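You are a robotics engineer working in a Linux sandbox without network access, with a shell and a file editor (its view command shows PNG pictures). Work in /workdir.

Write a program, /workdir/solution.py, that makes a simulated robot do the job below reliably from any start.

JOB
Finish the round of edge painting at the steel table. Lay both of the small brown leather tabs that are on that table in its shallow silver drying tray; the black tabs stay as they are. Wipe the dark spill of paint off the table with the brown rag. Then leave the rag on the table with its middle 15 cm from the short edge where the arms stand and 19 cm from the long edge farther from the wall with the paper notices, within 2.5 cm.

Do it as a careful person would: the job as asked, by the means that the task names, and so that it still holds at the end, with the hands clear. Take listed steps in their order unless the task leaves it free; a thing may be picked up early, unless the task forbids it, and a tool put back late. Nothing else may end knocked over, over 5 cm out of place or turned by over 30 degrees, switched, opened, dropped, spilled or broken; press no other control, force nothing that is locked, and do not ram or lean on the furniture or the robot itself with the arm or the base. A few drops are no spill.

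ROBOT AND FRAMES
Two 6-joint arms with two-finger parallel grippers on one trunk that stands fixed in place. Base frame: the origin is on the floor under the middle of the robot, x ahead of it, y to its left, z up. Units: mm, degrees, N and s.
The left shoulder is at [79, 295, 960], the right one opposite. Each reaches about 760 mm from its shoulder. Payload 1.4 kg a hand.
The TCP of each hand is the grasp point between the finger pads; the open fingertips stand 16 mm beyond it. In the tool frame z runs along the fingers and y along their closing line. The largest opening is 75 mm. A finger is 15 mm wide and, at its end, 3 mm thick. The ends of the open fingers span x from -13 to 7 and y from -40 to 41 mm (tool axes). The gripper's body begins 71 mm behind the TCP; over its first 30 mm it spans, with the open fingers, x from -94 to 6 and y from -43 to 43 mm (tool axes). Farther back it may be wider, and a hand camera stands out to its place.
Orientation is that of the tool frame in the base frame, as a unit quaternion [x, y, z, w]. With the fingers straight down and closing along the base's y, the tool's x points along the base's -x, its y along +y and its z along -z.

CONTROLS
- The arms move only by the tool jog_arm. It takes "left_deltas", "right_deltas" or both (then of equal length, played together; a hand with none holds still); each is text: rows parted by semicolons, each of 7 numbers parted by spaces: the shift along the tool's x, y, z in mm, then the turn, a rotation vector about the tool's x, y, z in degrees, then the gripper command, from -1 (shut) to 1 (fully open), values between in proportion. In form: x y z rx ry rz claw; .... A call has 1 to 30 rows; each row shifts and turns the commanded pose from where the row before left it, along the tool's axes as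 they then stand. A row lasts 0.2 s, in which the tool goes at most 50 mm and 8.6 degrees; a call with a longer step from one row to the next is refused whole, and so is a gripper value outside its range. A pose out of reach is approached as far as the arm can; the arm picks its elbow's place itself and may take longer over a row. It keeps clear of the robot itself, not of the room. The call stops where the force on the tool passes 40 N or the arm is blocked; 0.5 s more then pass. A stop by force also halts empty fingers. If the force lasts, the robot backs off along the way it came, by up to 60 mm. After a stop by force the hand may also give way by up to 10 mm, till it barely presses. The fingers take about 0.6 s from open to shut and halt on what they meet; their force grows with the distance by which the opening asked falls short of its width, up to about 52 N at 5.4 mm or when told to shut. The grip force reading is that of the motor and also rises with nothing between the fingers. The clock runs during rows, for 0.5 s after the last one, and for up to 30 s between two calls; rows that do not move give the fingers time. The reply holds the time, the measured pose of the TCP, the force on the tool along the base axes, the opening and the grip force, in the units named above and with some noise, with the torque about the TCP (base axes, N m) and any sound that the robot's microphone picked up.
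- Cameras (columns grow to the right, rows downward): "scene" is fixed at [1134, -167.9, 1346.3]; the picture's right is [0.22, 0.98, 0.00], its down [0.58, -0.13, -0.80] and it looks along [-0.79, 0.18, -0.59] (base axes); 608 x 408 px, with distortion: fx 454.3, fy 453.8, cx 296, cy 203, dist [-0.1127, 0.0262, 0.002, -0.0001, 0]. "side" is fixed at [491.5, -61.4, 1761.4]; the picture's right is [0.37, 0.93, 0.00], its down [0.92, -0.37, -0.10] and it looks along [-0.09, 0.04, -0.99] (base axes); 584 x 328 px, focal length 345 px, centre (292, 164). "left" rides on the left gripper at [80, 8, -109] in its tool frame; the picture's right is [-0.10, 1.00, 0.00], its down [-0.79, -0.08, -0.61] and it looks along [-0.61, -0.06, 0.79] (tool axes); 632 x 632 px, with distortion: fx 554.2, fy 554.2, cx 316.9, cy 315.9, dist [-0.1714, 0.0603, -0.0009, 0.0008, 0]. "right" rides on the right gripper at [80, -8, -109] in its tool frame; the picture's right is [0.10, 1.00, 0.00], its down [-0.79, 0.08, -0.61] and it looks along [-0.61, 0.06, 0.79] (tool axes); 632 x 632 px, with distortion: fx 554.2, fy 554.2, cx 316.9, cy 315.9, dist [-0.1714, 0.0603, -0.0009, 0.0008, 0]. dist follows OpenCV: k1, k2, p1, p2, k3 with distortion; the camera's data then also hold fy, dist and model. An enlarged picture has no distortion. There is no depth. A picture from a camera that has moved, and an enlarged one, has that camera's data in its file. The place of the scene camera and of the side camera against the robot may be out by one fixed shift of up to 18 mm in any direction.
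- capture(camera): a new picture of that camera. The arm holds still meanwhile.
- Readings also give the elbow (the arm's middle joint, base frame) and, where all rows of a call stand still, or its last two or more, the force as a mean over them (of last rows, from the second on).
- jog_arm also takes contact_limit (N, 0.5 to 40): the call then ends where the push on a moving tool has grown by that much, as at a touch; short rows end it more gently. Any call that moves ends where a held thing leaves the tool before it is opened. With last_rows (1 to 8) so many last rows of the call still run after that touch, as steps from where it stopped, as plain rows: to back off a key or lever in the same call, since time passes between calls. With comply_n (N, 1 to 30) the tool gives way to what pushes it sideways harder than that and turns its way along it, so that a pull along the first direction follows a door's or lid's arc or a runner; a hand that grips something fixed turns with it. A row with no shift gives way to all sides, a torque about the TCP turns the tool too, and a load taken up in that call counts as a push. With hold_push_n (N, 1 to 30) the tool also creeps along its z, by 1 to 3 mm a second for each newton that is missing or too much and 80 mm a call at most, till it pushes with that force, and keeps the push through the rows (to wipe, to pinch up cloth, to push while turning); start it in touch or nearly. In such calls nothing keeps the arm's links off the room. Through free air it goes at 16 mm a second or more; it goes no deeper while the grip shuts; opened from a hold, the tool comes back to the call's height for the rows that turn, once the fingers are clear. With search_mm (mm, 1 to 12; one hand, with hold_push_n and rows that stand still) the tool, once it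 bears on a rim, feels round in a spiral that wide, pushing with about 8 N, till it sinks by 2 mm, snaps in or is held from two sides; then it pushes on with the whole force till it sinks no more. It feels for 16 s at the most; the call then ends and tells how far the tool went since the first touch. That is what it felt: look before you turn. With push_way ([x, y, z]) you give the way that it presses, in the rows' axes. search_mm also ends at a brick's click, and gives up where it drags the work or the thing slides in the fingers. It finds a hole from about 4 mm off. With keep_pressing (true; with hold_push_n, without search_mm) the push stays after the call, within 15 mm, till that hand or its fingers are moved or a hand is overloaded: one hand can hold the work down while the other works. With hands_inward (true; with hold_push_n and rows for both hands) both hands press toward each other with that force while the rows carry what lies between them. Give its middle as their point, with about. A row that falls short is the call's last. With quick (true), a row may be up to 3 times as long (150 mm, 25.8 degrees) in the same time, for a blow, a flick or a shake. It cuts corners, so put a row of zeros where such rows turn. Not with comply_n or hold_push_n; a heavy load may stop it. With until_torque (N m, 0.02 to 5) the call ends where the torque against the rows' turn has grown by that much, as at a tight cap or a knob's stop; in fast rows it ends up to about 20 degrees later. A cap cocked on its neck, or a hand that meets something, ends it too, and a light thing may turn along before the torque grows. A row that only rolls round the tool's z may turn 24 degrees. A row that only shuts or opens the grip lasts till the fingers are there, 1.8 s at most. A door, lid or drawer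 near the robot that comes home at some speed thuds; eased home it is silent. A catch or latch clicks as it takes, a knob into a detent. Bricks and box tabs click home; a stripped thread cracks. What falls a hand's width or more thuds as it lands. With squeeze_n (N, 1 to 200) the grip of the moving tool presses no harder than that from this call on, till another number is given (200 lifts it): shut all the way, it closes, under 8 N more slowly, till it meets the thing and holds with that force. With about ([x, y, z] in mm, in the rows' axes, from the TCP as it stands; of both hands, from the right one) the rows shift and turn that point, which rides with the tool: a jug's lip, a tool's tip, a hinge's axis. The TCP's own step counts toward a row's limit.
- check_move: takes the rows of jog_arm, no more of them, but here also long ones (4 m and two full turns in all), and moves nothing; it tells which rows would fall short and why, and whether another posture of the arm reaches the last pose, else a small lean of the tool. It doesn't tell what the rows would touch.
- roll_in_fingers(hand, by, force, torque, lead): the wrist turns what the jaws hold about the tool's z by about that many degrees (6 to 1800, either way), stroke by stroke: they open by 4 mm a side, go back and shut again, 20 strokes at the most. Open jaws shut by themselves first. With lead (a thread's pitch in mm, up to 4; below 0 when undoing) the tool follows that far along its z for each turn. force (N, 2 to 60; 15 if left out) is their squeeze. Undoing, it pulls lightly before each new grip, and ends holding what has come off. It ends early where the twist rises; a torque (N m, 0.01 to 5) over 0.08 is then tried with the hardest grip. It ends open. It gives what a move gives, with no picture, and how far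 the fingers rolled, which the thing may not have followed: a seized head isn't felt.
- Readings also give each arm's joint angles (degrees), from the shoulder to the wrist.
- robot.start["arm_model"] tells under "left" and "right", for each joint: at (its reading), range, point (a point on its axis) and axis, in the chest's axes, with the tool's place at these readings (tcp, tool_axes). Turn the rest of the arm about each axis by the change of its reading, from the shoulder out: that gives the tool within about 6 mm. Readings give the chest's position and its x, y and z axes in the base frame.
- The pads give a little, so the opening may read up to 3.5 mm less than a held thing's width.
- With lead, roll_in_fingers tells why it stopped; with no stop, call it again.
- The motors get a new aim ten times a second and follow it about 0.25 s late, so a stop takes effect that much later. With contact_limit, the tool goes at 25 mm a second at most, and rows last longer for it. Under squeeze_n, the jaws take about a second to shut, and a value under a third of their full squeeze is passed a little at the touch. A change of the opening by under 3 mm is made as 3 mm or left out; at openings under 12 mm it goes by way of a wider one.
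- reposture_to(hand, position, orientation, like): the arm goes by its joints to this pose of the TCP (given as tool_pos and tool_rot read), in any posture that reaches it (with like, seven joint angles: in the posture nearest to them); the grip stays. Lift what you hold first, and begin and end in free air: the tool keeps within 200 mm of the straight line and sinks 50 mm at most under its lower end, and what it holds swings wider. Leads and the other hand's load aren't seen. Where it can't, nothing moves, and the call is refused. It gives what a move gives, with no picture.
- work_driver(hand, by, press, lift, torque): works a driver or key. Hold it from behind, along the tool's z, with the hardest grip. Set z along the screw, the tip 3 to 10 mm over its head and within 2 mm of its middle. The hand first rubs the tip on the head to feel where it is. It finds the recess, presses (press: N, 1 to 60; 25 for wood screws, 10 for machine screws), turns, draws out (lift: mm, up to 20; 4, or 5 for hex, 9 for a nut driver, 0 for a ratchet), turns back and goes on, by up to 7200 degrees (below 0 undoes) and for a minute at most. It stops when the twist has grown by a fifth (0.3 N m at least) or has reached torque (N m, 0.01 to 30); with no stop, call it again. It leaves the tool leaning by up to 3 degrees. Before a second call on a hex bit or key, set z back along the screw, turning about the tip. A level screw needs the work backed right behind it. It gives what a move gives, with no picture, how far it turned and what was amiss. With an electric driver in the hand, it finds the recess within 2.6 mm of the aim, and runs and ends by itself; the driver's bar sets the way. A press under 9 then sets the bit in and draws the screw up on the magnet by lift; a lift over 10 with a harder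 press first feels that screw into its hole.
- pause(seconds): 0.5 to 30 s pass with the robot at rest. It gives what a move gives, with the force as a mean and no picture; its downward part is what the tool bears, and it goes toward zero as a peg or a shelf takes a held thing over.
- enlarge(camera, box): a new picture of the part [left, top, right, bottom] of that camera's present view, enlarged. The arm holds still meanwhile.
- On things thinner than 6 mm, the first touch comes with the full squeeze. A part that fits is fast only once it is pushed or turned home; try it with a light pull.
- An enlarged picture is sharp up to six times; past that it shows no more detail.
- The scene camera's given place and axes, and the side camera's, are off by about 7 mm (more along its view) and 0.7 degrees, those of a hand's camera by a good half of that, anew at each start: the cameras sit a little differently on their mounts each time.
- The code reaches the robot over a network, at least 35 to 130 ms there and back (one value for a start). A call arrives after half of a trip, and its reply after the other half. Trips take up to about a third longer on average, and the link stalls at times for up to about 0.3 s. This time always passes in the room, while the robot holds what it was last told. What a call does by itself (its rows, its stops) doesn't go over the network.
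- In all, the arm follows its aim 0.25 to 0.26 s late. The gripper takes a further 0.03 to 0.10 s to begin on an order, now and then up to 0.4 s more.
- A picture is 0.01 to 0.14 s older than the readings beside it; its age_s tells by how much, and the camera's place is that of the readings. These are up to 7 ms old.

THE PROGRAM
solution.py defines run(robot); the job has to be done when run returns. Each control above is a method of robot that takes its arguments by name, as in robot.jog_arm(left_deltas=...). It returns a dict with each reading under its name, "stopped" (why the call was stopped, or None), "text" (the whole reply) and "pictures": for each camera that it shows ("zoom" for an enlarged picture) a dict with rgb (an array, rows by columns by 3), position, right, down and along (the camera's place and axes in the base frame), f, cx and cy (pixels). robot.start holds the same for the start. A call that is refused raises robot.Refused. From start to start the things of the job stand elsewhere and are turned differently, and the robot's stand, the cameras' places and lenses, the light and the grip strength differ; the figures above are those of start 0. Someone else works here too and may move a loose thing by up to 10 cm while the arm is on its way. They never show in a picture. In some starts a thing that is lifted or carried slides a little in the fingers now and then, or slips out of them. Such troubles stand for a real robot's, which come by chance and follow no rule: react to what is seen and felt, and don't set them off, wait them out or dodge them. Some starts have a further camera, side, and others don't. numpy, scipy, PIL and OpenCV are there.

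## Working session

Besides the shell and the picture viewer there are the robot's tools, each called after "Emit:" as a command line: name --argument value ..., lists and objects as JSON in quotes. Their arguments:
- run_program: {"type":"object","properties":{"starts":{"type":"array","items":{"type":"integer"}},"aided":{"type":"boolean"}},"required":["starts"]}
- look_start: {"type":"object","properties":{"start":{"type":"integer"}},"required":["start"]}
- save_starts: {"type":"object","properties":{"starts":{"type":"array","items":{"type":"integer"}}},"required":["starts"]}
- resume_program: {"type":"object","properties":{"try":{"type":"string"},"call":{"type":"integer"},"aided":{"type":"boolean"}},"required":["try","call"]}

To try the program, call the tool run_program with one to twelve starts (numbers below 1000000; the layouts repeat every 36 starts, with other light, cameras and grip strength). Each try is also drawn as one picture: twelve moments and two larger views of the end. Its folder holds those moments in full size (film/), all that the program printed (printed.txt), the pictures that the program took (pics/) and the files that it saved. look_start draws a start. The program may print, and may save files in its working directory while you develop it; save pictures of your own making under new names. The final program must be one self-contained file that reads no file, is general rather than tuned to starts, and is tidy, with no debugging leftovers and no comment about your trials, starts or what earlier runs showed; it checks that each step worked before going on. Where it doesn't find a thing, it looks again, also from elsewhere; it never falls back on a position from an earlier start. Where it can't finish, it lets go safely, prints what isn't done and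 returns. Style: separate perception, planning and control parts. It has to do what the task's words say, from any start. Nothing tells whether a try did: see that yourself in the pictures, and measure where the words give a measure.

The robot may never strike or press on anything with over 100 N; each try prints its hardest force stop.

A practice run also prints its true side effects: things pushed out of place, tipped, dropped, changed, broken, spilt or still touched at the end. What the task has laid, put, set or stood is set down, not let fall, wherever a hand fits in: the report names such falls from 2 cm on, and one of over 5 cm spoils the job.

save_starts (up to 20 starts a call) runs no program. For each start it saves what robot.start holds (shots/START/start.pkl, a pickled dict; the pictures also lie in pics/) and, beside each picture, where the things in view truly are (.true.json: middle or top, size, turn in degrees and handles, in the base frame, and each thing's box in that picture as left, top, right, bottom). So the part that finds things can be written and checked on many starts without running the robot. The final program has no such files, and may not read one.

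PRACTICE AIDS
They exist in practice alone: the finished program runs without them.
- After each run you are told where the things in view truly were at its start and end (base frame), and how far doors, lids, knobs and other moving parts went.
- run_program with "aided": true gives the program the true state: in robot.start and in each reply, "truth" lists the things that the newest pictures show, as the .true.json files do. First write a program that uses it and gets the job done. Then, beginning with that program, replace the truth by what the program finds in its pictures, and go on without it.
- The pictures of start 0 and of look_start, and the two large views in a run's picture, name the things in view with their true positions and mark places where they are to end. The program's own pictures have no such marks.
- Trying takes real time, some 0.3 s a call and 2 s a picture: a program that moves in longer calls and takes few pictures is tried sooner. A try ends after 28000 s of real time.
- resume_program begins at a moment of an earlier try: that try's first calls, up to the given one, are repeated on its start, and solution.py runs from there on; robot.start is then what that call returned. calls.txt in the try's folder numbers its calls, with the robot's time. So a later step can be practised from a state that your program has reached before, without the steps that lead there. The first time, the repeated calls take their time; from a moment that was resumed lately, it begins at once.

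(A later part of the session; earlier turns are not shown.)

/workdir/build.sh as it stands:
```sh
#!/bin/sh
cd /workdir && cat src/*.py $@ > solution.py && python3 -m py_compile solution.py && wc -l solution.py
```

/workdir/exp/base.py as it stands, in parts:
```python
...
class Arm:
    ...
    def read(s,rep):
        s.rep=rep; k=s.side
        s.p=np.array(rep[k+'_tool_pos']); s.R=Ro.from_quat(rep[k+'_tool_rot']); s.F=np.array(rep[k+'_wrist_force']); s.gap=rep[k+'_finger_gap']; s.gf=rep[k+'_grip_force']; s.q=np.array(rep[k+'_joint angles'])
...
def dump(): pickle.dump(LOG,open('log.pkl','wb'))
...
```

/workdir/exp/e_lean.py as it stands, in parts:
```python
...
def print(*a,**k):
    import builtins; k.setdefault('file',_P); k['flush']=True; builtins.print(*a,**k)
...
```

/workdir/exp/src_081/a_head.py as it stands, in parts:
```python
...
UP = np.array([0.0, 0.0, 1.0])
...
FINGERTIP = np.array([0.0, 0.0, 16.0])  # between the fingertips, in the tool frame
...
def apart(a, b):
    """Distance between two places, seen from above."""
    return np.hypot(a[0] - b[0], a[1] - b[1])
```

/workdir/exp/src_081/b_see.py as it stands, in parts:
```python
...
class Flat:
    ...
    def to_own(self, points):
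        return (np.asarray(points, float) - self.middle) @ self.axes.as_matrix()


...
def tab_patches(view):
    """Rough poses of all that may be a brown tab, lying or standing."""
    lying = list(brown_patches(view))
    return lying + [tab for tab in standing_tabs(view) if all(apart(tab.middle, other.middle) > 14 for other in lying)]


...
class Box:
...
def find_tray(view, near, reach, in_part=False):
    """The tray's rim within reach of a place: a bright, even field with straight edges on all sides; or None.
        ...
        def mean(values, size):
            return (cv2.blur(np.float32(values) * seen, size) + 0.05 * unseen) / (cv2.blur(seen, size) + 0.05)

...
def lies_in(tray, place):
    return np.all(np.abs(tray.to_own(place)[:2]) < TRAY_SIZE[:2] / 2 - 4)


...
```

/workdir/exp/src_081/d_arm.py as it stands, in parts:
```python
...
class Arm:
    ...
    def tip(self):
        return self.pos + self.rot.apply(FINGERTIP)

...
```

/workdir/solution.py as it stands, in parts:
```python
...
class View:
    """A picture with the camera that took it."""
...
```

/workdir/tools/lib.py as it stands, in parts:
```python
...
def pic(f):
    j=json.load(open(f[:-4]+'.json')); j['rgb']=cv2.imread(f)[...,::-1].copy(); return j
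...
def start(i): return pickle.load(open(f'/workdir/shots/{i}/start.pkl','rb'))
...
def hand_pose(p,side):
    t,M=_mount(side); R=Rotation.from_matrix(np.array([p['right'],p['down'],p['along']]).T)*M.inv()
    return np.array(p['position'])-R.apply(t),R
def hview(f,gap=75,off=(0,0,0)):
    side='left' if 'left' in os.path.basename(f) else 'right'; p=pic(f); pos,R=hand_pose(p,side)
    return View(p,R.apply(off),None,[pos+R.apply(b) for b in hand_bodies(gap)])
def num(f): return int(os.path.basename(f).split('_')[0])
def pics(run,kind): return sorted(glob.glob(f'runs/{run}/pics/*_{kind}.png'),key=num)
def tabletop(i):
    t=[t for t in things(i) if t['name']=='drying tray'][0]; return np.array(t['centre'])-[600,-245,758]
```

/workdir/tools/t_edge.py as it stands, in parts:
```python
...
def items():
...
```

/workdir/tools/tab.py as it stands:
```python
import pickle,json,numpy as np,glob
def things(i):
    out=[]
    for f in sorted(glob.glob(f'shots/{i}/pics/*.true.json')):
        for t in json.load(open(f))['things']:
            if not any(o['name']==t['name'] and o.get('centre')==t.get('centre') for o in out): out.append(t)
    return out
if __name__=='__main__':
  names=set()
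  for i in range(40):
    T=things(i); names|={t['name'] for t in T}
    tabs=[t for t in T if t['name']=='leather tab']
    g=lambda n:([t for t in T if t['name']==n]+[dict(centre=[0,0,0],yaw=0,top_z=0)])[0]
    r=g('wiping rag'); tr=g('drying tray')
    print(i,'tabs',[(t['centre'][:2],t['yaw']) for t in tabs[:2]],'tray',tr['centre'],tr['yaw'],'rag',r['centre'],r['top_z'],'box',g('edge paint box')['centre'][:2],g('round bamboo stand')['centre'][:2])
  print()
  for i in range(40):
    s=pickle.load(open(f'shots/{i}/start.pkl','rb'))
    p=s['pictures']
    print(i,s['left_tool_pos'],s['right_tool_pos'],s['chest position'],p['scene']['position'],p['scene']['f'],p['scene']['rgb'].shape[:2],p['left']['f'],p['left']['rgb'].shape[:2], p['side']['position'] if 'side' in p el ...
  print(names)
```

View /workdir/view/wiped.png

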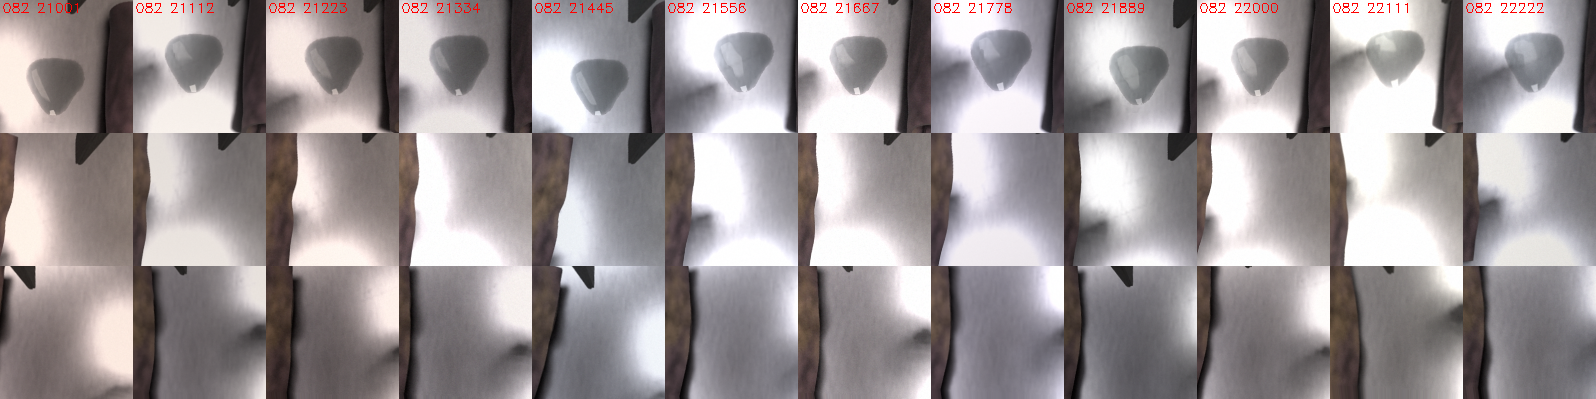

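```bash
cd /workdir && cat exp/dev.py; cat tools/mont.py; sed -n '108,150p;228,280p' runs/082_start21223/calls.txt | tr '\n' ';'; python3 - <<'EOF'
exec(open('/workdir/tools/lib.py').read())
r='runs/082_start21223/pics/'
ims=[cv2.resize(cv2.imread(r+n+'_right.png'),(474,474)) for n in ('118','158','253','279','305')]
ims.append(cv2.resize(cv2.imread(r+'276_side.png'),(474,474)))
cv2.imwrite('view/a.png',np.vstack([np.hstack(ims[:3]),np.hstack(ims[3:])]))
for n in ('118','253','279'):
    p=pic(r+n+'_right.png'); pos,R=hand_pose(p,'right'); print(n,pos,pos+R.apply(FINGERTIP),R.apply(UP))
EOF
```

```text
# ---- development wrapper (not part of the final program)
import pickle as _pk, time as _time
np.set_printoptions(precision=1,suppress=True,linewidth=200)
_LOG=open('trace.txt','w'); _ST={'t':0,'n':0,'truth':[]}
def T(*a):
    print(f"[{_ST['n']:3d} {_ST['t']:6.1f}]",*a,file=_LOG,flush=True)
def tr(name): return [t for t in _ST['truth'] if t['name']==name]
class Spy:
    def __init__(s,r): s._r=r; s.start=r.start if 'scene' in r.start['pictures'] else {**r.start,'pictures':{'scene':0,'side':0}}; s.Refused=r.Refused
    def __getattr__(s,k):
        f=getattr(s._r,k)
        def g(**kw):
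            rep=f(**kw); _ST['n']+=1
            if 't' in rep: _ST['t']=rep['t']
            if rep.get('truth'): _ST['truth']=rep['truth']
            if k=='check_move' and 'every row is in reach' not in rep['text']: pass
            if rep.get('stopped'): T('   STOP',rep['stopped'][:70],rep['right_tool_pos'],[l for l in rep['text'].split(chr(10)) if 'sound' in l or 'hear' in l])
            elif k=='jog_arm' and ('thud' in rep['text'] or 'sound' in rep['text'] or 'short' in rep['text']): T('   NOTE',[l for l in rep['text'].split(chr(10)) if not l.startswith(('left_','right_','chest','t:')) and 'joints allow' not in l])
            return rep
        return g
def _fmt(x):
    if isinstance(x,Flat): n=x.normal; return f"Flat({x.middle} yaw {bearing(x.axes.apply([1,0,0])):.0f} tilt {np.degrees(n[:2])})"
    if isinstance(x,Rag): return f"Rag({x.middle} {x.area:.0f} {x.whole})"
    if isinstance(x,Spill): return f"Spill({x.middle} ev {x.evidence:.2f})"
    if isinstance(x,Pinch): return f"Pinch(yaw {x.yaw} spot {x.spot} gap {x.gap} m {x.merit:.1f} lean {x.lean})"
    if isinstance(x,(list,tuple)): return '['+', '.join(_fmt(v) for v in x[:3])+']'
    if isinstance(x,float): return f"{x:.3f}"
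    if isinstance(x,View): return 'view'
    return str(x)
def _wrap(name):
    f=globals()[name]
    def g(*a,**k):
        r=f(*a,**k); T(name,'->',_fmt(r)); return r
    globals()[name]=g
for _n in 'find_tray find_rag find_spill stain_left rag_to_edges measure_camera_offset shift_to_place is_brown_at drift_between'.split(): _wrap(_n)
def _wrapm(cls,name,show):
    f=getattr(cls,name)
    def g(self,*a,**k):
        try: r=f(self,*a,**k)
        except Trouble as e: T(name,'TROUBLE',e); raise
        T(name,show(self,r,*a)); return r
    setattr(cls,name,g)
_st=lambda a:f"tip {a.tip} lag {a.pos-a.aim_pos} gap {a.gap} lean {np.degrees(np.arccos(min(1,-a.rot.apply(UP)[2]))):.0f}"
for _n in 'sink_to set_gap let_go travel'.split(): _wrapm(Arm,_n,lambda s,r,*a:f"{r} {s.side} {_st(s)}")
_wrapm(Pinch,'is_over',lambda s,r,tab,pos:f"{r} {pinch_axes(tab,s.yaw).inv().apply(pos-s.pose(tab,0)[0])} {_fmt(s)}")
_wrapm(TabWork,'tabs_in_tray',lambda s,r:f"{r} box {None if s.box is None else (s.box.middle,int(s.box.area))}")
_wrapm(TabWork,'see_tab',lambda s,r,*a:_fmt(r[1]))
_wrapm(TabWork,'survey',lambda s,r:f"{None if s.box is None else (s.box.middle,int(s.box.area))}")
_wrapm(TabWork,'choose_pinch',lambda s,r,*a:_fmt(r))
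for _n in('reach_round','pick_up','carry_over'): _wrapm(TabWork,_n,lambda s,r,*a:_st(s.arm))
for _n in('take_rag','drag_to'): _wrapm(RagWork,_n,lambda s,r,*a:_st(s.arm)+f" rag {s.rag_middle}")
_run=run
def run(robot):
    _run(Spy(robot)); print('t',_ST['t'],'calls',_ST['n'])
import sys,cv2,numpy as np
def mont(files,out,cols,scale=1.0,labels=None):
    ims=[]
    for i,f in enumerate(files):
        im=cv2.imread(f) if isinstance(f,str) else f
        if im is None: im=np.zeros((100,100,3),np.uint8)
        im=cv2.resize(im,None,fx=scale,fy=scale,interpolation=cv2.INTER_AREA if scale<1 else cv2.INTER_CUBIC)
        l=labels[i] if labels else (f[-32:] if isinstance(f,str) else str(i))
        cv2.putText(im,str(l),(3,14),cv2.FONT_HERSHEY_SIMPLEX,0.45,(0,255,255),1)
        ims.append(im)
    h=max(i.shape[0] for i in ims); w=max(i.shape[1] for i in ims)
    rows=(len(ims)+cols-1)//cols
    M=np.zeros((rows*h,cols*w,3),np.uint8)
    for k,im in enumerate(ims):
        r,c=divmod(k,cols); M[r*h:r*h+im.shape[0],c*w:c*w+im.shape[1]]=im
    cv2.imwrite(out,M)
if __name__=='__main__':
    mont(sys.argv[4:],sys.argv[1],int(sys.argv[2]),float(sys.argv[3]))
108 89.6 s check_move;109 89.7 s check_move;110 89.8 s check_move;111 90.0 s check_move;112 90.1 s check_move;113 90.2 s check_move;114 93.3 s jog_arm;115 93.5 s capture;116 95.5 s jog_arm;117 96.7 s jog_arm;118 98.0 s jog_arm;119 99.2 s jog_arm;120 100.2 s jog_arm;121 101.3 s jog_arm;122 103.1 s jog_arm;123 104.2 s jog_arm;124 105.2 s jog_arm;125 106.2 s jog_arm;126 107.3 s jog_arm;127 108.7 s jog_arm;128 109.8 s jog_arm;129 111.0 s jog_arm;130 113.0 s jog_arm;131 114.5 s jog_arm;132 115.7 s jog_arm;133 115.8 s check_move;134 115.9 s check_move;135 116.1 s check_move;136 117.7 s jog_arm;137 117.8 s capture;138 119.0 s pause;139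 119.1 s capture;140 119.6 s check_move;141 119.8 s check_move;142 119.9 s check_move;143 121.1 s jog_arm;144 121.3 s capture;145 122.4 s pause;146 122.5 s capture;147 122.7 s check_move;148 122.9 s check_move;149 123.0 s check_move;150 123.1 s check_move;228 188.2 s check_move;229 188.3 s check_move;230 188.4 s check_move;231 188.5 s check_move;232 188.7 s check_move;233 188.8 s check_move;234 188.9 s check_move;235 189.0 s check_move;236 189.2 s check_move;237 189.3 s check_move;238 189.4 s check_move;239 189.5 s check_move;240 189.7 s check_move;241 189.8 s check_move;242 189.9 s check_move;243 190.0 s check_move;244 190.2 s check_move;245 190.3 s check_move;246 195.5 s jog_arm;247 195.6 s capture;248 196.2 s capture;249 196.8 s capture;250 198.0 s pause;251 198.1 s capture;252 199.7 s jog_arm;253 200.9 s jog_arm;254 202.2 s jog_arm;255 203.4 s jog_arm;256 204.6 s jog_arm;257 205.9 s jog_arm;258 207.1 s jog_arm;259 208.3 s jog_arm;260 210.2 s jog_arm;261 211.8 s jog_arm;262 212.8 s jog_arm;263 213.9 s jog_arm;264 214.9 s jog_arm;265 216.2 s jog_arm;266 218.0 s jog_arm;267 219.2 s jog_arm;268 220.4 s jog_arm;269 220.6 s check_move;270 220.7 s check_move;271 220.8 s check_move;272 222.9 s jog_arm;273 223.0 s capture;274 224.2 s pause;275 224.3 s capture;276 227.5 s jog_arm;277 227.8 s capture;278 228.0 s check_move;279 230.6 s jog_arm;280 230.7 s capture;118 [440.52 -79.19 800.11] [441.15 -79.13 784.12] [ 0.04  0.   -1.  ]
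253 [474.31  -1.85 804.86] [475.12  -0.06 788.98] [ 0.05  0.11 -0.99]
279 [ 682.39 -246.2   808.46] [ 692.68 -245.33  796.24] [ 0.64  0.05 -0.76]
```

View /workdir/view/a.png

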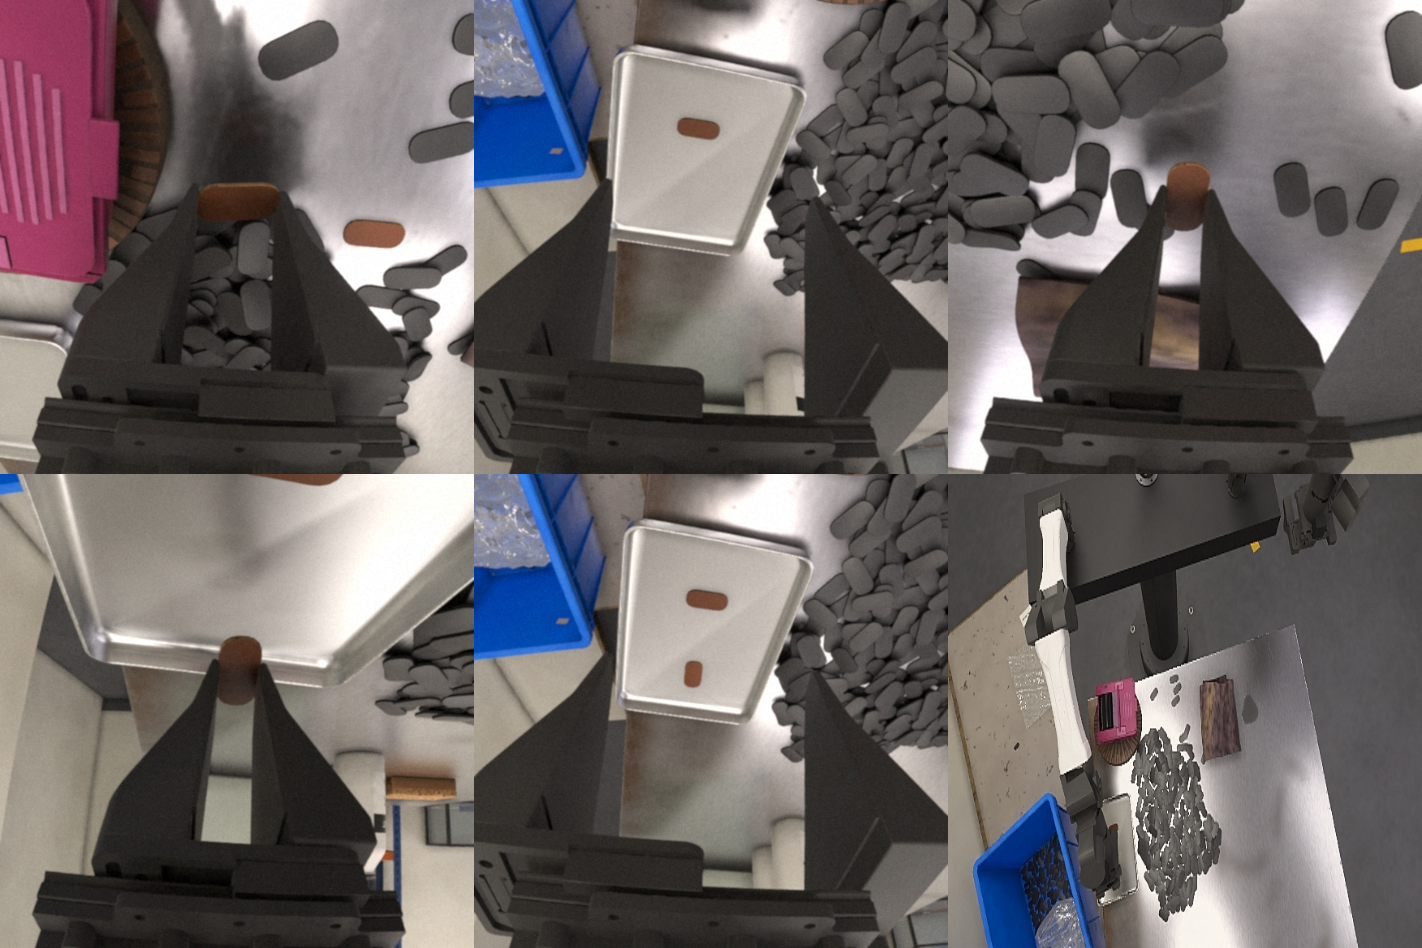

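```bash
cd /workdir && ./build.sh exp/dev.py
```

```text
1427 solution.py
```

Emit:
run_program --starts '[21223]'

```text
start 21223: the program ran to its end; ended at 375 s after 407 calls; force stops 0; side effects: none; picture: runs/083_start21223/film.png
truly, at the start (base frame, mm): leather tab middle [442.0, -85.0, 751.0], turned -90.0 degrees; drying tray middle [650.0, -245.0, 758.0], turned 0.0 degrees; leather tab middle [472.0, -15.0, 751.0], turned -90.0 degrees; wiping rag middle [486.0, 143.0, 760.0], its own corners [[407.0, 187.0, 759.0], [412.0, 91.0, 762.0], [560.0, 70.0, 757.0], [552.0, 163.0, 760.0]], 39% lying open; pink paint box flap middle [414.0, -152.0, 807.0], turned to -0.0 degrees (shut 0.0, open 115.0); edge paint box middle [410.0, -194.0, 788.0], turned -95.0 degrees; pink box roller middle [408.0, -224.0, 794.0], turned to 0.0 degrees (shut 0.0, open 360.0); round bamboo stand middle [424.0, -199.0, 759.0], turned -90.0 degrees; leather tab middle [390.0, -68.0, 751.0], turned -58.0 degrees; leather tab middle [475.0, -118.0, 755.0], turned -63.0 degrees; leather tab middle [469.0, -96.0, 754.0], turned -45.0 degrees; leather tab middle [494.0, -136.0, 755.0], turned -35.0 degrees; leather tab middle [489.0, -123.0, 752.0], turned 10.0 degrees; leather tab middle [484.0, -106.0, 752.0], turned 20.0 degrees; leather tab middle [473.0, -82.0, 753.0], turned -13.0 degrees; leather tab middle [493.0, -99.0, 759.0], turned -43.0 degrees
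truly, at the end (base frame, mm): leather tab middle [616.0, -247.0, 753.0], turned -88.0 degrees; drying tray middle [651.0, -245.0, 758.0], turned 0.0 degrees; leather tab middle [686.0, -236.0, 753.0], turned -174.0 degrees; wiping rag middle [498.0, 271.0, 760.0], its own corners [[429.0, 322.0, 759.0], [421.0, 222.0, 761.0], [565.0, 195.0, 766.0], [567.0, 287.0, 759.0]], 40% lying open; steel table top [980.0, 80.0, 750.0], turned -90.0 degrees; pink box roller middle [408.0, -224.0, 794.0], turned to 0.0 degrees (shut 0.0, open 360.0); edge paint box middle [410.0, -194.0, 788.0], turned -95.0 degrees; round bamboo stand middle [424.0, -199.0, 759.0], turned -90.0 degrees; pink paint box flap middle [414.0, -152.0, 807.0], turned to -0.0 degrees (shut 0.0, open 115.0); leather tab middle [494.0, -137.0, 755.0], turned -35.0 degrees; leather tab middle [510.0, -144.0, 761.0], turned 11.0 degrees; leather tab middle [475.0, -118.0, 755.0], turned -63.0 degrees; leather tab middle [390.0, -68.0, 751.0], turned -58.0 degrees; leather tab middle [489.0, -123.0, 752.0], turned 10.0 degrees; leather tab middle [534.0, -164.0, 753.0], turned -30.0 degrees; leather tab middle [523.0, -146.0, 759.0], turned -12.0 degrees
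truly, parts that move: pink paint box flap turns from 0 (shut) to 115 (open) degrees: -0 at the start, -0 to -0 on the way, -0 at the end; pink box roller turns from 0 (shut) to 360 (open) degrees: 0 at the start, 0 to 0 on the way, 0 at the end
Done.
t 374.5 calls 407
```

```bash
cd /workdir && ./build.sh && grep -n -A14 "carry_over" runs/083_start21223/trace.txt | cut -c1-200; ls tools exp | tr '\n' ' '
```

```text
1371 solution.py
49:[111   89.8] carry_over tip [ 616.2 -246.8  788.1] lag [-3.7 -1.6  0.1] gap 29.8 lean 18
50-[112   89.8] find_tray -> Flat([ 657.9 -240.1  766. ] yaw 0 tilt [0. 0.])
51-[118   97.8] sink_to False right tip [ 622.1 -245.4  762. ] lag [-0.7 -0.2  4.3] gap 29.8 lean 18
52-[119   99.7] set_gap None right tip [ 623.1 -244.6  761.2] lag [0.2 0.6 3.5] gap 30.5 lean 19
53-[122  102.8] sink_to True right tip [ 624.  -244.4  760.2] lag [ 1.6  1.  10. ] gap 30.5 lean 19
54-[125  106.2] sink_to False right tip [ 620.5 -244.9  762.4] lag [-2.3  0.4 -1.7] gap 30.5 lean 18
55-[126  108.3] set_gap None right tip [ 621.2 -244.6  764.5] lag [-1.6  0.7  0.4] gap 40.6 lean 18
56-[128  111.0] let_go None right tip [ 608.8 -245.7  834.3] lag [-1.5  0.8 -5.5] gap 40.6 lean 18
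57-[128  111.0] let_go None right tip [ 608.8 -245.7  834.3] lag [-1.5  0.8 -5.5] gap 40.6 lean 18
58-[132  113.0] travel True right tip [ 556.6 -248.3  908.7] lag [ -1.6  -1.3 -10.4] gap 74.9 lean 11
59-[135  114.3] drift_between -> 0.224
60-[135  114.3] find_tray -> Flat([ 656.9 -245.1  766. ] yaw 0 tilt [0. 0.])
61-[135  114.3] tabs_in_tray [array([-27.3,  -1.4, -14. ])] box (array([ 417.4, -171.9,  750. ]), 14150)
62-[139  116.6] travel True right tip [ 538.  -252.5  914.3] lag [-2.5  1.5 -5.5] gap 74.9 lean 11
63-[142  117.9] drift_between -> 0.144
--
94:[244  191.7] carry_over tip [ 691.1 -245.5  792.2] lag [-0.9 -0.3  4.2] gap 1.2 lean 36
95-[245  191.7] find_tray -> None
96-[246  191.7] find_tray -> None
97-[249  194.2] drift_between -> 0.639
98-[249  194.2] find_tray -> Flat([ 653.7 -247.9  766. ] yaw -3 tilt [0. 0.])
99-[256  203.6] sink_to True right tip [ 697.9 -244.8  773.2] lag [11.2  1.7 16.5] gap 1.2 lean 38
100-[257  205.4] set_gap None right tip [ 698.  -244.8  773.3] lag [11.3  1.7 16.6] gap 1.2 lean 38
101-[259  208.3] sink_to False right tip [ 691.1 -245.6  777.1] lag [2.1 0.8 2.1] gap 1.2 lean 37
102-[260  210.3] set_gap None right tip [ 691.3 -245.3  777.2] lag [2.3 1.1 2.2] gap 25.2 lean 37
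103-[268  219.8] sink_to False right tip [ 691.  -220.4  779.2] lag [ 3.3 -0.6  7.4] gap 25.2 lean 37
104-[270  222.2] let_go None right tip [ 677.1 -222.2  838.4] lag [ 2.  -0.9 -3.7] gap 25.2 lean 36
105-[270  222.2] let_go None right tip [ 677.1 -222.2  838.4] lag [ 2.  -0.9 -3.7] gap 25.2 lean 36
106-[274  224.7] travel True right tip [ 554.2 -251.8  911. ] lag [ 0.2  2.3 -8.1] gap 74.9 lean 11
107-[277  226.0] drift_between -> 0.274
108-[277  226.0] find_tray -> Flat([ 656.7 -247.   766. ] yaw 0 tilt [0. 0.])
exp: base.py c_plan_063.py dev.py dev_down.py dev_lift.py e1.py e2.py e3.py e4.py e5.py e6.py e7.py e8.py e_drop.py e_finger.py e_grip.py e_grip2.py e_grip3.py e_grip4.py e_grip5.py e_hard.py e_lean.py e_lift.py e_lift2.py e_noside_mover.py e_pop.py e_res.py e_short.py e_tabs_only.py e_thin.py e_traysee.py final_056.py final_062.py final_065.py final_067.py final_076.py final_080.py final_081.py final_candidate_1.py last_full.py spy.py src_062 src_065 src_067 src_076 src_080 src_081 src_ctx3 src_ctx9  tools: boxerr.py caltest.py castcmp.py casts.py col.py ends.py fdiff.py fing.py geo.py grips.py heap.py held.py lib.py mont.py moved.py p18555.py plancmp.py planshow.py plantest.py pnp.py replay.py shape.py t_edge.py t_edge2.py t_fit.py t_narrow.py t_stand.py t_tray.py tab.py tabfit.py traydata.py truepose.py wiped.py 
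```

```bash
cd /workdir && cat > /tmp/t.py <<'EOF'
exec(open('/workdir/tools/lib.py').read())
for r in sorted(glob.glob('runs/08[12]_*')):
    n=int(r.split('start')[1])%36; tc=np.array([600,-245,766.])+tabletop(n)
    out=[]; last=None
    for f in pics(r[5:],'right')[1:]:
        p=pic(f); pos,R=hand_pose(p,'right'); z=np.array(p['position'])
        if last is not None and np.linalg.norm(z-last)<5: continue
        last=z; tip=pos+R.apply(FINGERTIP)
        if tip[2]<805 and apart(tip,tc)<80 and num(f)>60: out.append(f'held{num(f)} {(tip-tc)[:2].round()} lean {np.degrees(np.arccos(-R.apply(UP)[2])):.0f}')
        elif tip[2]>860 and apart(tip,tc)<130 and num(f)>100:
            v=hview(f); t=find_tray(v,tc,50)
            if t is not None:
                l=[t.to_own(q.middle)[:2].round().tolist() for q in tab_patches(v) if lies_in(t,q.middle)]
                out.append(f'{num(f)}:tray{(t.middle-tc)[:2].round()} {l}')
    print(r[5:],' | '.join(out))
EOF
python3 /tmp/t.py | cut -c1-330
```

```text
081_start20000 149:tray[15.  6.] [[-25.0, -0.0]] | 158:tray[17.  6.] [[-26.0, -2.0]] | 166:tray[12. 10.] [[-24.0, -1.0]] | held253 [42. -7.] lean 37 | 281:tray[13.  6.] [[55.0, -1.0], [-26.0, -1.0]]
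081_start20111 held124 [-39.   0.] lean 18 | 159:tray[-7.  5.] [[-36.0, 2.0]] | 166:tray[-7.  7.] [[-38.0, 1.0]] | 175:tray[-5.  7.] [[-40.0, 0.0]] | held279 [22. -2.] lean 36 | 311:tray[-7.  9.] [[35.0, 3.0], [-35.0, 1.0]]
081_start20222 140:tray[-3. -5.] [[-27.0, -2.0]] | 146:tray[-3. -5.] [[-28.0, -2.0]] | held244 [37. -6.] lean 26 | 270:tray[-3. -3.] [[42.0, -5.0], [-27.0, -3.0]]
081_start20333 128:tray[11.  4.] [[-31.0, -3.0]] | 134:tray[11.  4.] [[-30.0, -5.0]] | 140:tray[11.  4.] [[-28.0, -1.0]] | held259 [35.  1.] lean 28 | 289:tray[13.  2.] [[42.0, -2.0], [-29.0, -2.0]]
081_start20444 held110 [-41.  -1.] lean 12 | 140:tray[-13.  -4.] [[-32.0, 2.0]] | 147:tray[-9. -3.] [[-36.0, 2.0]] | held266 [24.  4.] lean 24 | 299:tray[-11.   0.] [[24.0, 4.0], [-34.0, 1.0]]
081_start20555 held108 [-45.   1.] lean 6 | 144:tray[-21.  -4.] [[-37.0, 3.0]] | 153:tray[-21.  -4.] [[-39.0, 3.0]] | held266 [13.  4.] lean 23 | held279 [-16.  -2.] lean 10 | 305:tray[-19.  -2.] [[-7.0, 0.0], [-41.0, 3.0]]
081_start20666 held111 [-35.  -1.] lean 15 | 142:tray[ 7. 11.] [[-33.0, -4.0]] | 148:tray[7. 9.] [[-33.0, -4.0]] | held264 [36.  1.] lean 27 | 289:tray[ 7. 11.] [[39.0, -0.0], [-33.0, -4.0]]
081_start20777 136:tray[25.  2.] [[-31.0, -14.0]] | 142:tray[25. -2.] [[-30.0, -11.0]] | 148:tray[27. -4.] [[-33.0, -12.0]] | 276:tray[25.  2.] [[54.0, -12.0], [-31.0, -12.0]]
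081_start20888 134:tray[-15.  -2.] [[-31.0, 4.0]] | 141:tray[-13.  -3.] [[-34.0, 2.0]] | 292:tray[-13.  -3.] [[18.0, 4.0], [-33.0, 4.0]]
081_start20999 147:tray[-15.  -4.] [[-40.0, 2.0]] | 155:tray[-17.  -7.] [[-39.0, 1.0]] | 163:tray[-12. -10.] [[-45.0, 1.0]] | 287:tray[-11.  -5.] [[24.0, 6.0], [-41.0, 1.0]]
081_start21110 held101 [-38.  -9.] lean 2 | 130:tray[-5. -3.] [[-30.0, -7.0]] | 136:tray[-5. -5.] [[-31.0, -8.0]] | 142:tray[-7. -7.] [[-30.0, -6.0]] | 149:tray[9. 3.] [[-38.0, -15.0]] | held244 [20.  0.] lean 14 | 268:tray[-5. -1.] [[30.0, -2.0], [-31.0, -9.0]]
081_start23499 held113 [-39.  -0.] lean 11 | 146:tray[-11.  -3.] [[-25.0, 2.0]] | 152:tray[-5. -3.] [[-31.0, 4.0]] | held269 [30. -1.] lean 23 | 297:tray[-11.  -3.] [[41.0, -1.0], [-25.0, 3.0]]
082_start21001 130:tray[ 1. -1.] [[-27.0, -5.0]] | 136:tray[ 1. -5.] [[-28.0, -3.0]] | 142:tray[ 3. -1.] [[-29.0, -5.0]] | held228 [35. -1.] lean 13 | 258:tray[ 3. -3.] [[46.0, -3.0], [-28.0, -5.0]]
082_start21112 held104 [-36.  -2.] lean 7 | 136:tray[-5. -3.] [[-28.0, -2.0]] | 142:tray[-3. -5.] [[-30.0, -3.0]] | held238 [30. -1.] lean 25 | 268:tray[-3. -1.] [[37.0, -3.0], [-31.0, -3.0]]
082_start21223 156:tray[19.  3.] [[-25.0, -1.0]] | 163:tray[19. -1.] [[-25.0, -0.0]] | 172:tray[21. -2.] [[-26.0, -2.0]] | held277 [43. -0.] lean 40 | 303:tray[23.  1.] [[61.0, 2.0], [-27.0, -0.0]]
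082_start21334 141:tray[15.  2.] [[-32.0, 5.0]] | 147:tray[15.  4.] [[-32.0, 3.0]] | 152:tray[13.  2.] [[-30.0, 3.0]] | held242 [38. -9.] lean 28 | 267:tray[13.  8.] [[51.0, -8.0], [-31.0, 1.0]]
082_start21445 held105 [-47.  -2.] lean 6 | 136:tray[-17.  -3.] [[-38.0, 0.0]] | 143:tray[-15.  -3.] [[-41.0, -1.0]] | held256 [14.  1.] lean 18 | 288:tray[-17.  -3.] [[26.0, 1.0], [-38.0, -0.0]]
082_start21556 140:tray[-13.   5.] [[-33.0, 6.0]] | 148:tray[-17.   4.] [[-29.0, 7.0]] | held261 [25.  2.] lean 22 | held277 [ 1. -3.] lean 16 | 306:tray[-15.   7.] [[13.0, -1.0], [-31.0, 5.0]]
082_start21667 held110 [-48.  -4.] lean 9 | 144:tray[-23.   0.] [[-38.0, -1.0]] | 151:tray[-21.  -2.] [[-40.0, -1.0]] | 167:tray[-29.   1.] [[-19.0, 3.0]] | held246 [18. -2.] lean 21 | 279:tray[-19.  -0.] [[26.0, 1.0], [-42.0, -1.0]]
082_start21778 140:tray[-1.  7.] [[-35.0, -3.0]] | 147:tray[-3.  5.] [[-32.0, -4.0]] | 162:tray[3. 5.] [[-31.0, -4.0]] | held244 [30. -1.] lean 25 | 277:tray[-3.  7.] [[40.0, -2.0], [-32.0, -4.0]]
082_start21889 135:tray[-7.  3.] [[-33.0, 0.0]] | 142:tray[-7.  3.] [[-33.0, 0.0]] | held260 [32. -0.] lean 25 | 285:tray[-7.  3.] [[41.0, 1.0], [-33.0, 1.0]]
082_start22000 held107 [-38.  -5.] lean 3 | 137:tray[3. 1.] [[-30.0, -5.0]] | 143:tray[ 3. -3.] [[-32.0, -4.0]] | 149:tray[5. 1.] [[-30.0, -4.0]] | 155:tray[-3. -9.] [[-30.0, -2.0]] | held230 [34.  2.] lean 15 | 257:tray[3. 1.] [[39.0, 0.0], [-30.0, -5.0]]
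082_start22111 137:tray[-3.  7.] [[-40.0, -0.0]] | 143:tray[-3.  5.] [[-41.0, -0.0]] | 166:tray[-5.  3.] [] | 175:tray[-8. -8.] [] | 283:tray[-1.  9.] [[22.0, 1.0], [-40.0, -1.0]]
082_start22222 143:tray[-12. -12.] [[-25.0, -3.0]] | 150:tray[ -6. -13.] [[-32.0, -4.0]] | 160:tray[-1. -7.] [[-35.0, -5.0]] | 169:tray[ -2. -15.] [[-34.0, -1.0]] | held265 [23. -9.] lean 37 | 298:tray[-9. -9.] [[35.0, -13.0], [-28.0, -4.0]]
```

```bash
cd /workdir && cmp solution.py exp/final_081.py && echo same && cat > /tmp/t.py <<'EOF'
exec(open('/workdir/tools/lib.py').read())
import multiprocessing as mp
def one(r):
    out={}
    for cam in('left','right','scene','side'):
        fs=pics(r[5:],cam)
        if not fs: continue
        f=fs[min(2,len(fs)-1)] if cam in('left','right') else fs[0]
        v=View(pic(f)); g=v.grey
        noise=np.median(np.abs(g-cv2.GaussianBlur(g,(0,0),1.0)))
        out[cam]=[*v.cast,np.median(g),np.percentile(g,99),noise]
    return r[5:],out
if __name__=='__main__':
    rs={}
    for r in sorted(glob.glob('runs/0[4-8]*_start*')):
        if len(pics(r[5:],'left'))>6 and len(pics(r[5:],'right'))>6: rs[r.split('start')[1]]=r
    with mp.Pool(4) as p: res=p.map(one,list(rs.values()))
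    pickle.dump(res,open('view/cams.pkl','wb'))
    print(len(res))
    for cam in('left','right','scene','side'):
        rows=[(n,o[cam]) for n,o in res if cam in o]; A=np.array([o for _,o in rows])
        print(cam,len(A))
        for k,name in enumerate(('red','yellow','median','p99','noise')):
            print('  ',name,np.percentile(A[:,k],[0,2,16,50,84,98,100]),rows[A[:,k].argmin()][0],rows[A[:,k].argmax()][0])
EOF
python3 /tmp/t.py
```

```text
same
149
left 149
   red [-0.16 -0.04 -0.01  0.02  0.04  0.08  0.11] 081_start23499 062_start7445
   yellow [-0.12 -0.06 -0.04 -0.01  0.01  0.04  0.07] 081_start23499 062_start7556
   median [ 75.33  82.32  94.56 103.   112.21 121.15 131.  ] 056_start4055 063_start9555
   p99 [209.   220.76 242.23 254.67 255.   255.   255.  ] 081_start20666 049_start1014
   noise [0.37 0.38 0.44 0.64 0.91 1.18 1.26] 080_start22611 056_start4046
right 149
   red [-0.09 -0.04 -0.01  0.02  0.04  0.07  0.07] 049_start1020 063_start9444
   yellow [-0.05 -0.03 -0.01  0.01  0.03  0.05  0.06] 081_start20000 062_start7223
   median [ 56.    67.23  87.23  95.67 102.77 116.07 137.33] 065_start10221 067_start15232
   p99 [177.67 208.24 236.54 253.67 255.   255.   255.  ] 076_start18333 049_start1012
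   noise [0.39 0.44 0.54 0.76 1.16 1.41 1.48] 049_start1023 067_start15454
scene 149
   red [-0.09 -0.06 -0.02  0.01  0.03  0.08  0.09] 065_start4052 055_start3033
   yellow [-0.12 -0.09 -0.04 -0.02  0.01  0.04  0.05] 062_start7334 066_start13112
   median [ 74.    79.97  89.23 105.67 125.31 151.79 176.67] 049_start1019 055_start3027
   p99 [192.67 210.32 238.89 252.67 255.   255.   255.  ] 055_start3025 051_start1013
   noise [0.51 0.53 0.65 0.88 1.37 1.5  1.56] 080_start23610 065_start7778
side 149
   red [-0.14 -0.06 -0.02  0.01  0.03  0.07  0.13] 053_start1021 062_start8111
   yellow [-0.11 -0.1  -0.06 -0.03 -0.    0.03  0.04] 056_start4049 080_start22611
   median [ 66.    71.64  80.56  89.    99.77 113.89 147.67] 081_start20222 076_start18111
   p99 [206.   221.52 243.33 254.33 255.   255.   255.  ] 060_start5043 051_start1013
   noise [0.56 0.59 0.74 0.97 1.35 1.63 1.76] 063_start9555 060_start5049
```

```bash
cd /workdir && cat > exp/e_cast.py <<'EOF'

# ---- experiment: strong colour casts and exposures
_MODES=[('blue',-0.18,-0.13,1.0),('warm',0.15,0.09,1.0),('dark',0.02,0,0.66),('bright',0.02,0,1.33),('green',-0.11,0.09,1.0),('magenta',0.13,-0.11,1.0)]
class Tinted:
    def __init__(s,r):
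        s._r=r; s.Refused=r.Refused; s.start=r.start
        k=int(round(r.start['pictures']['scene']['f']*1000))%6
        name,red,yel,gain=_MODES[k]; print('mode',name)
        s.g={}
        for cam,p in r.start['pictures'].items():
            c=View(p).cast; a,b=red-c[0],yel-c[1]
            l=np.array([a,0,-b]); s.g[cam]=gain*np.exp(l-l.mean())
    def __getattr__(s,k):
        f=getattr(s._r,k)
        def g(**kw):
            rep=f(**kw)
            for name,p in rep.get('pictures',{}).items():
                cam=kw['camera'] if name=='zoom' else name
                p['rgb']=np.uint8(np.clip(p['rgb']*s.g[cam]+0.5,0,255))
            return rep
        return g
_run2=run
def run(robot):
    _run2(Tinted(robot))
EOF
./build.sh exp/dev.py exp/e_cast.py
```

```text
1451 solution.py
```

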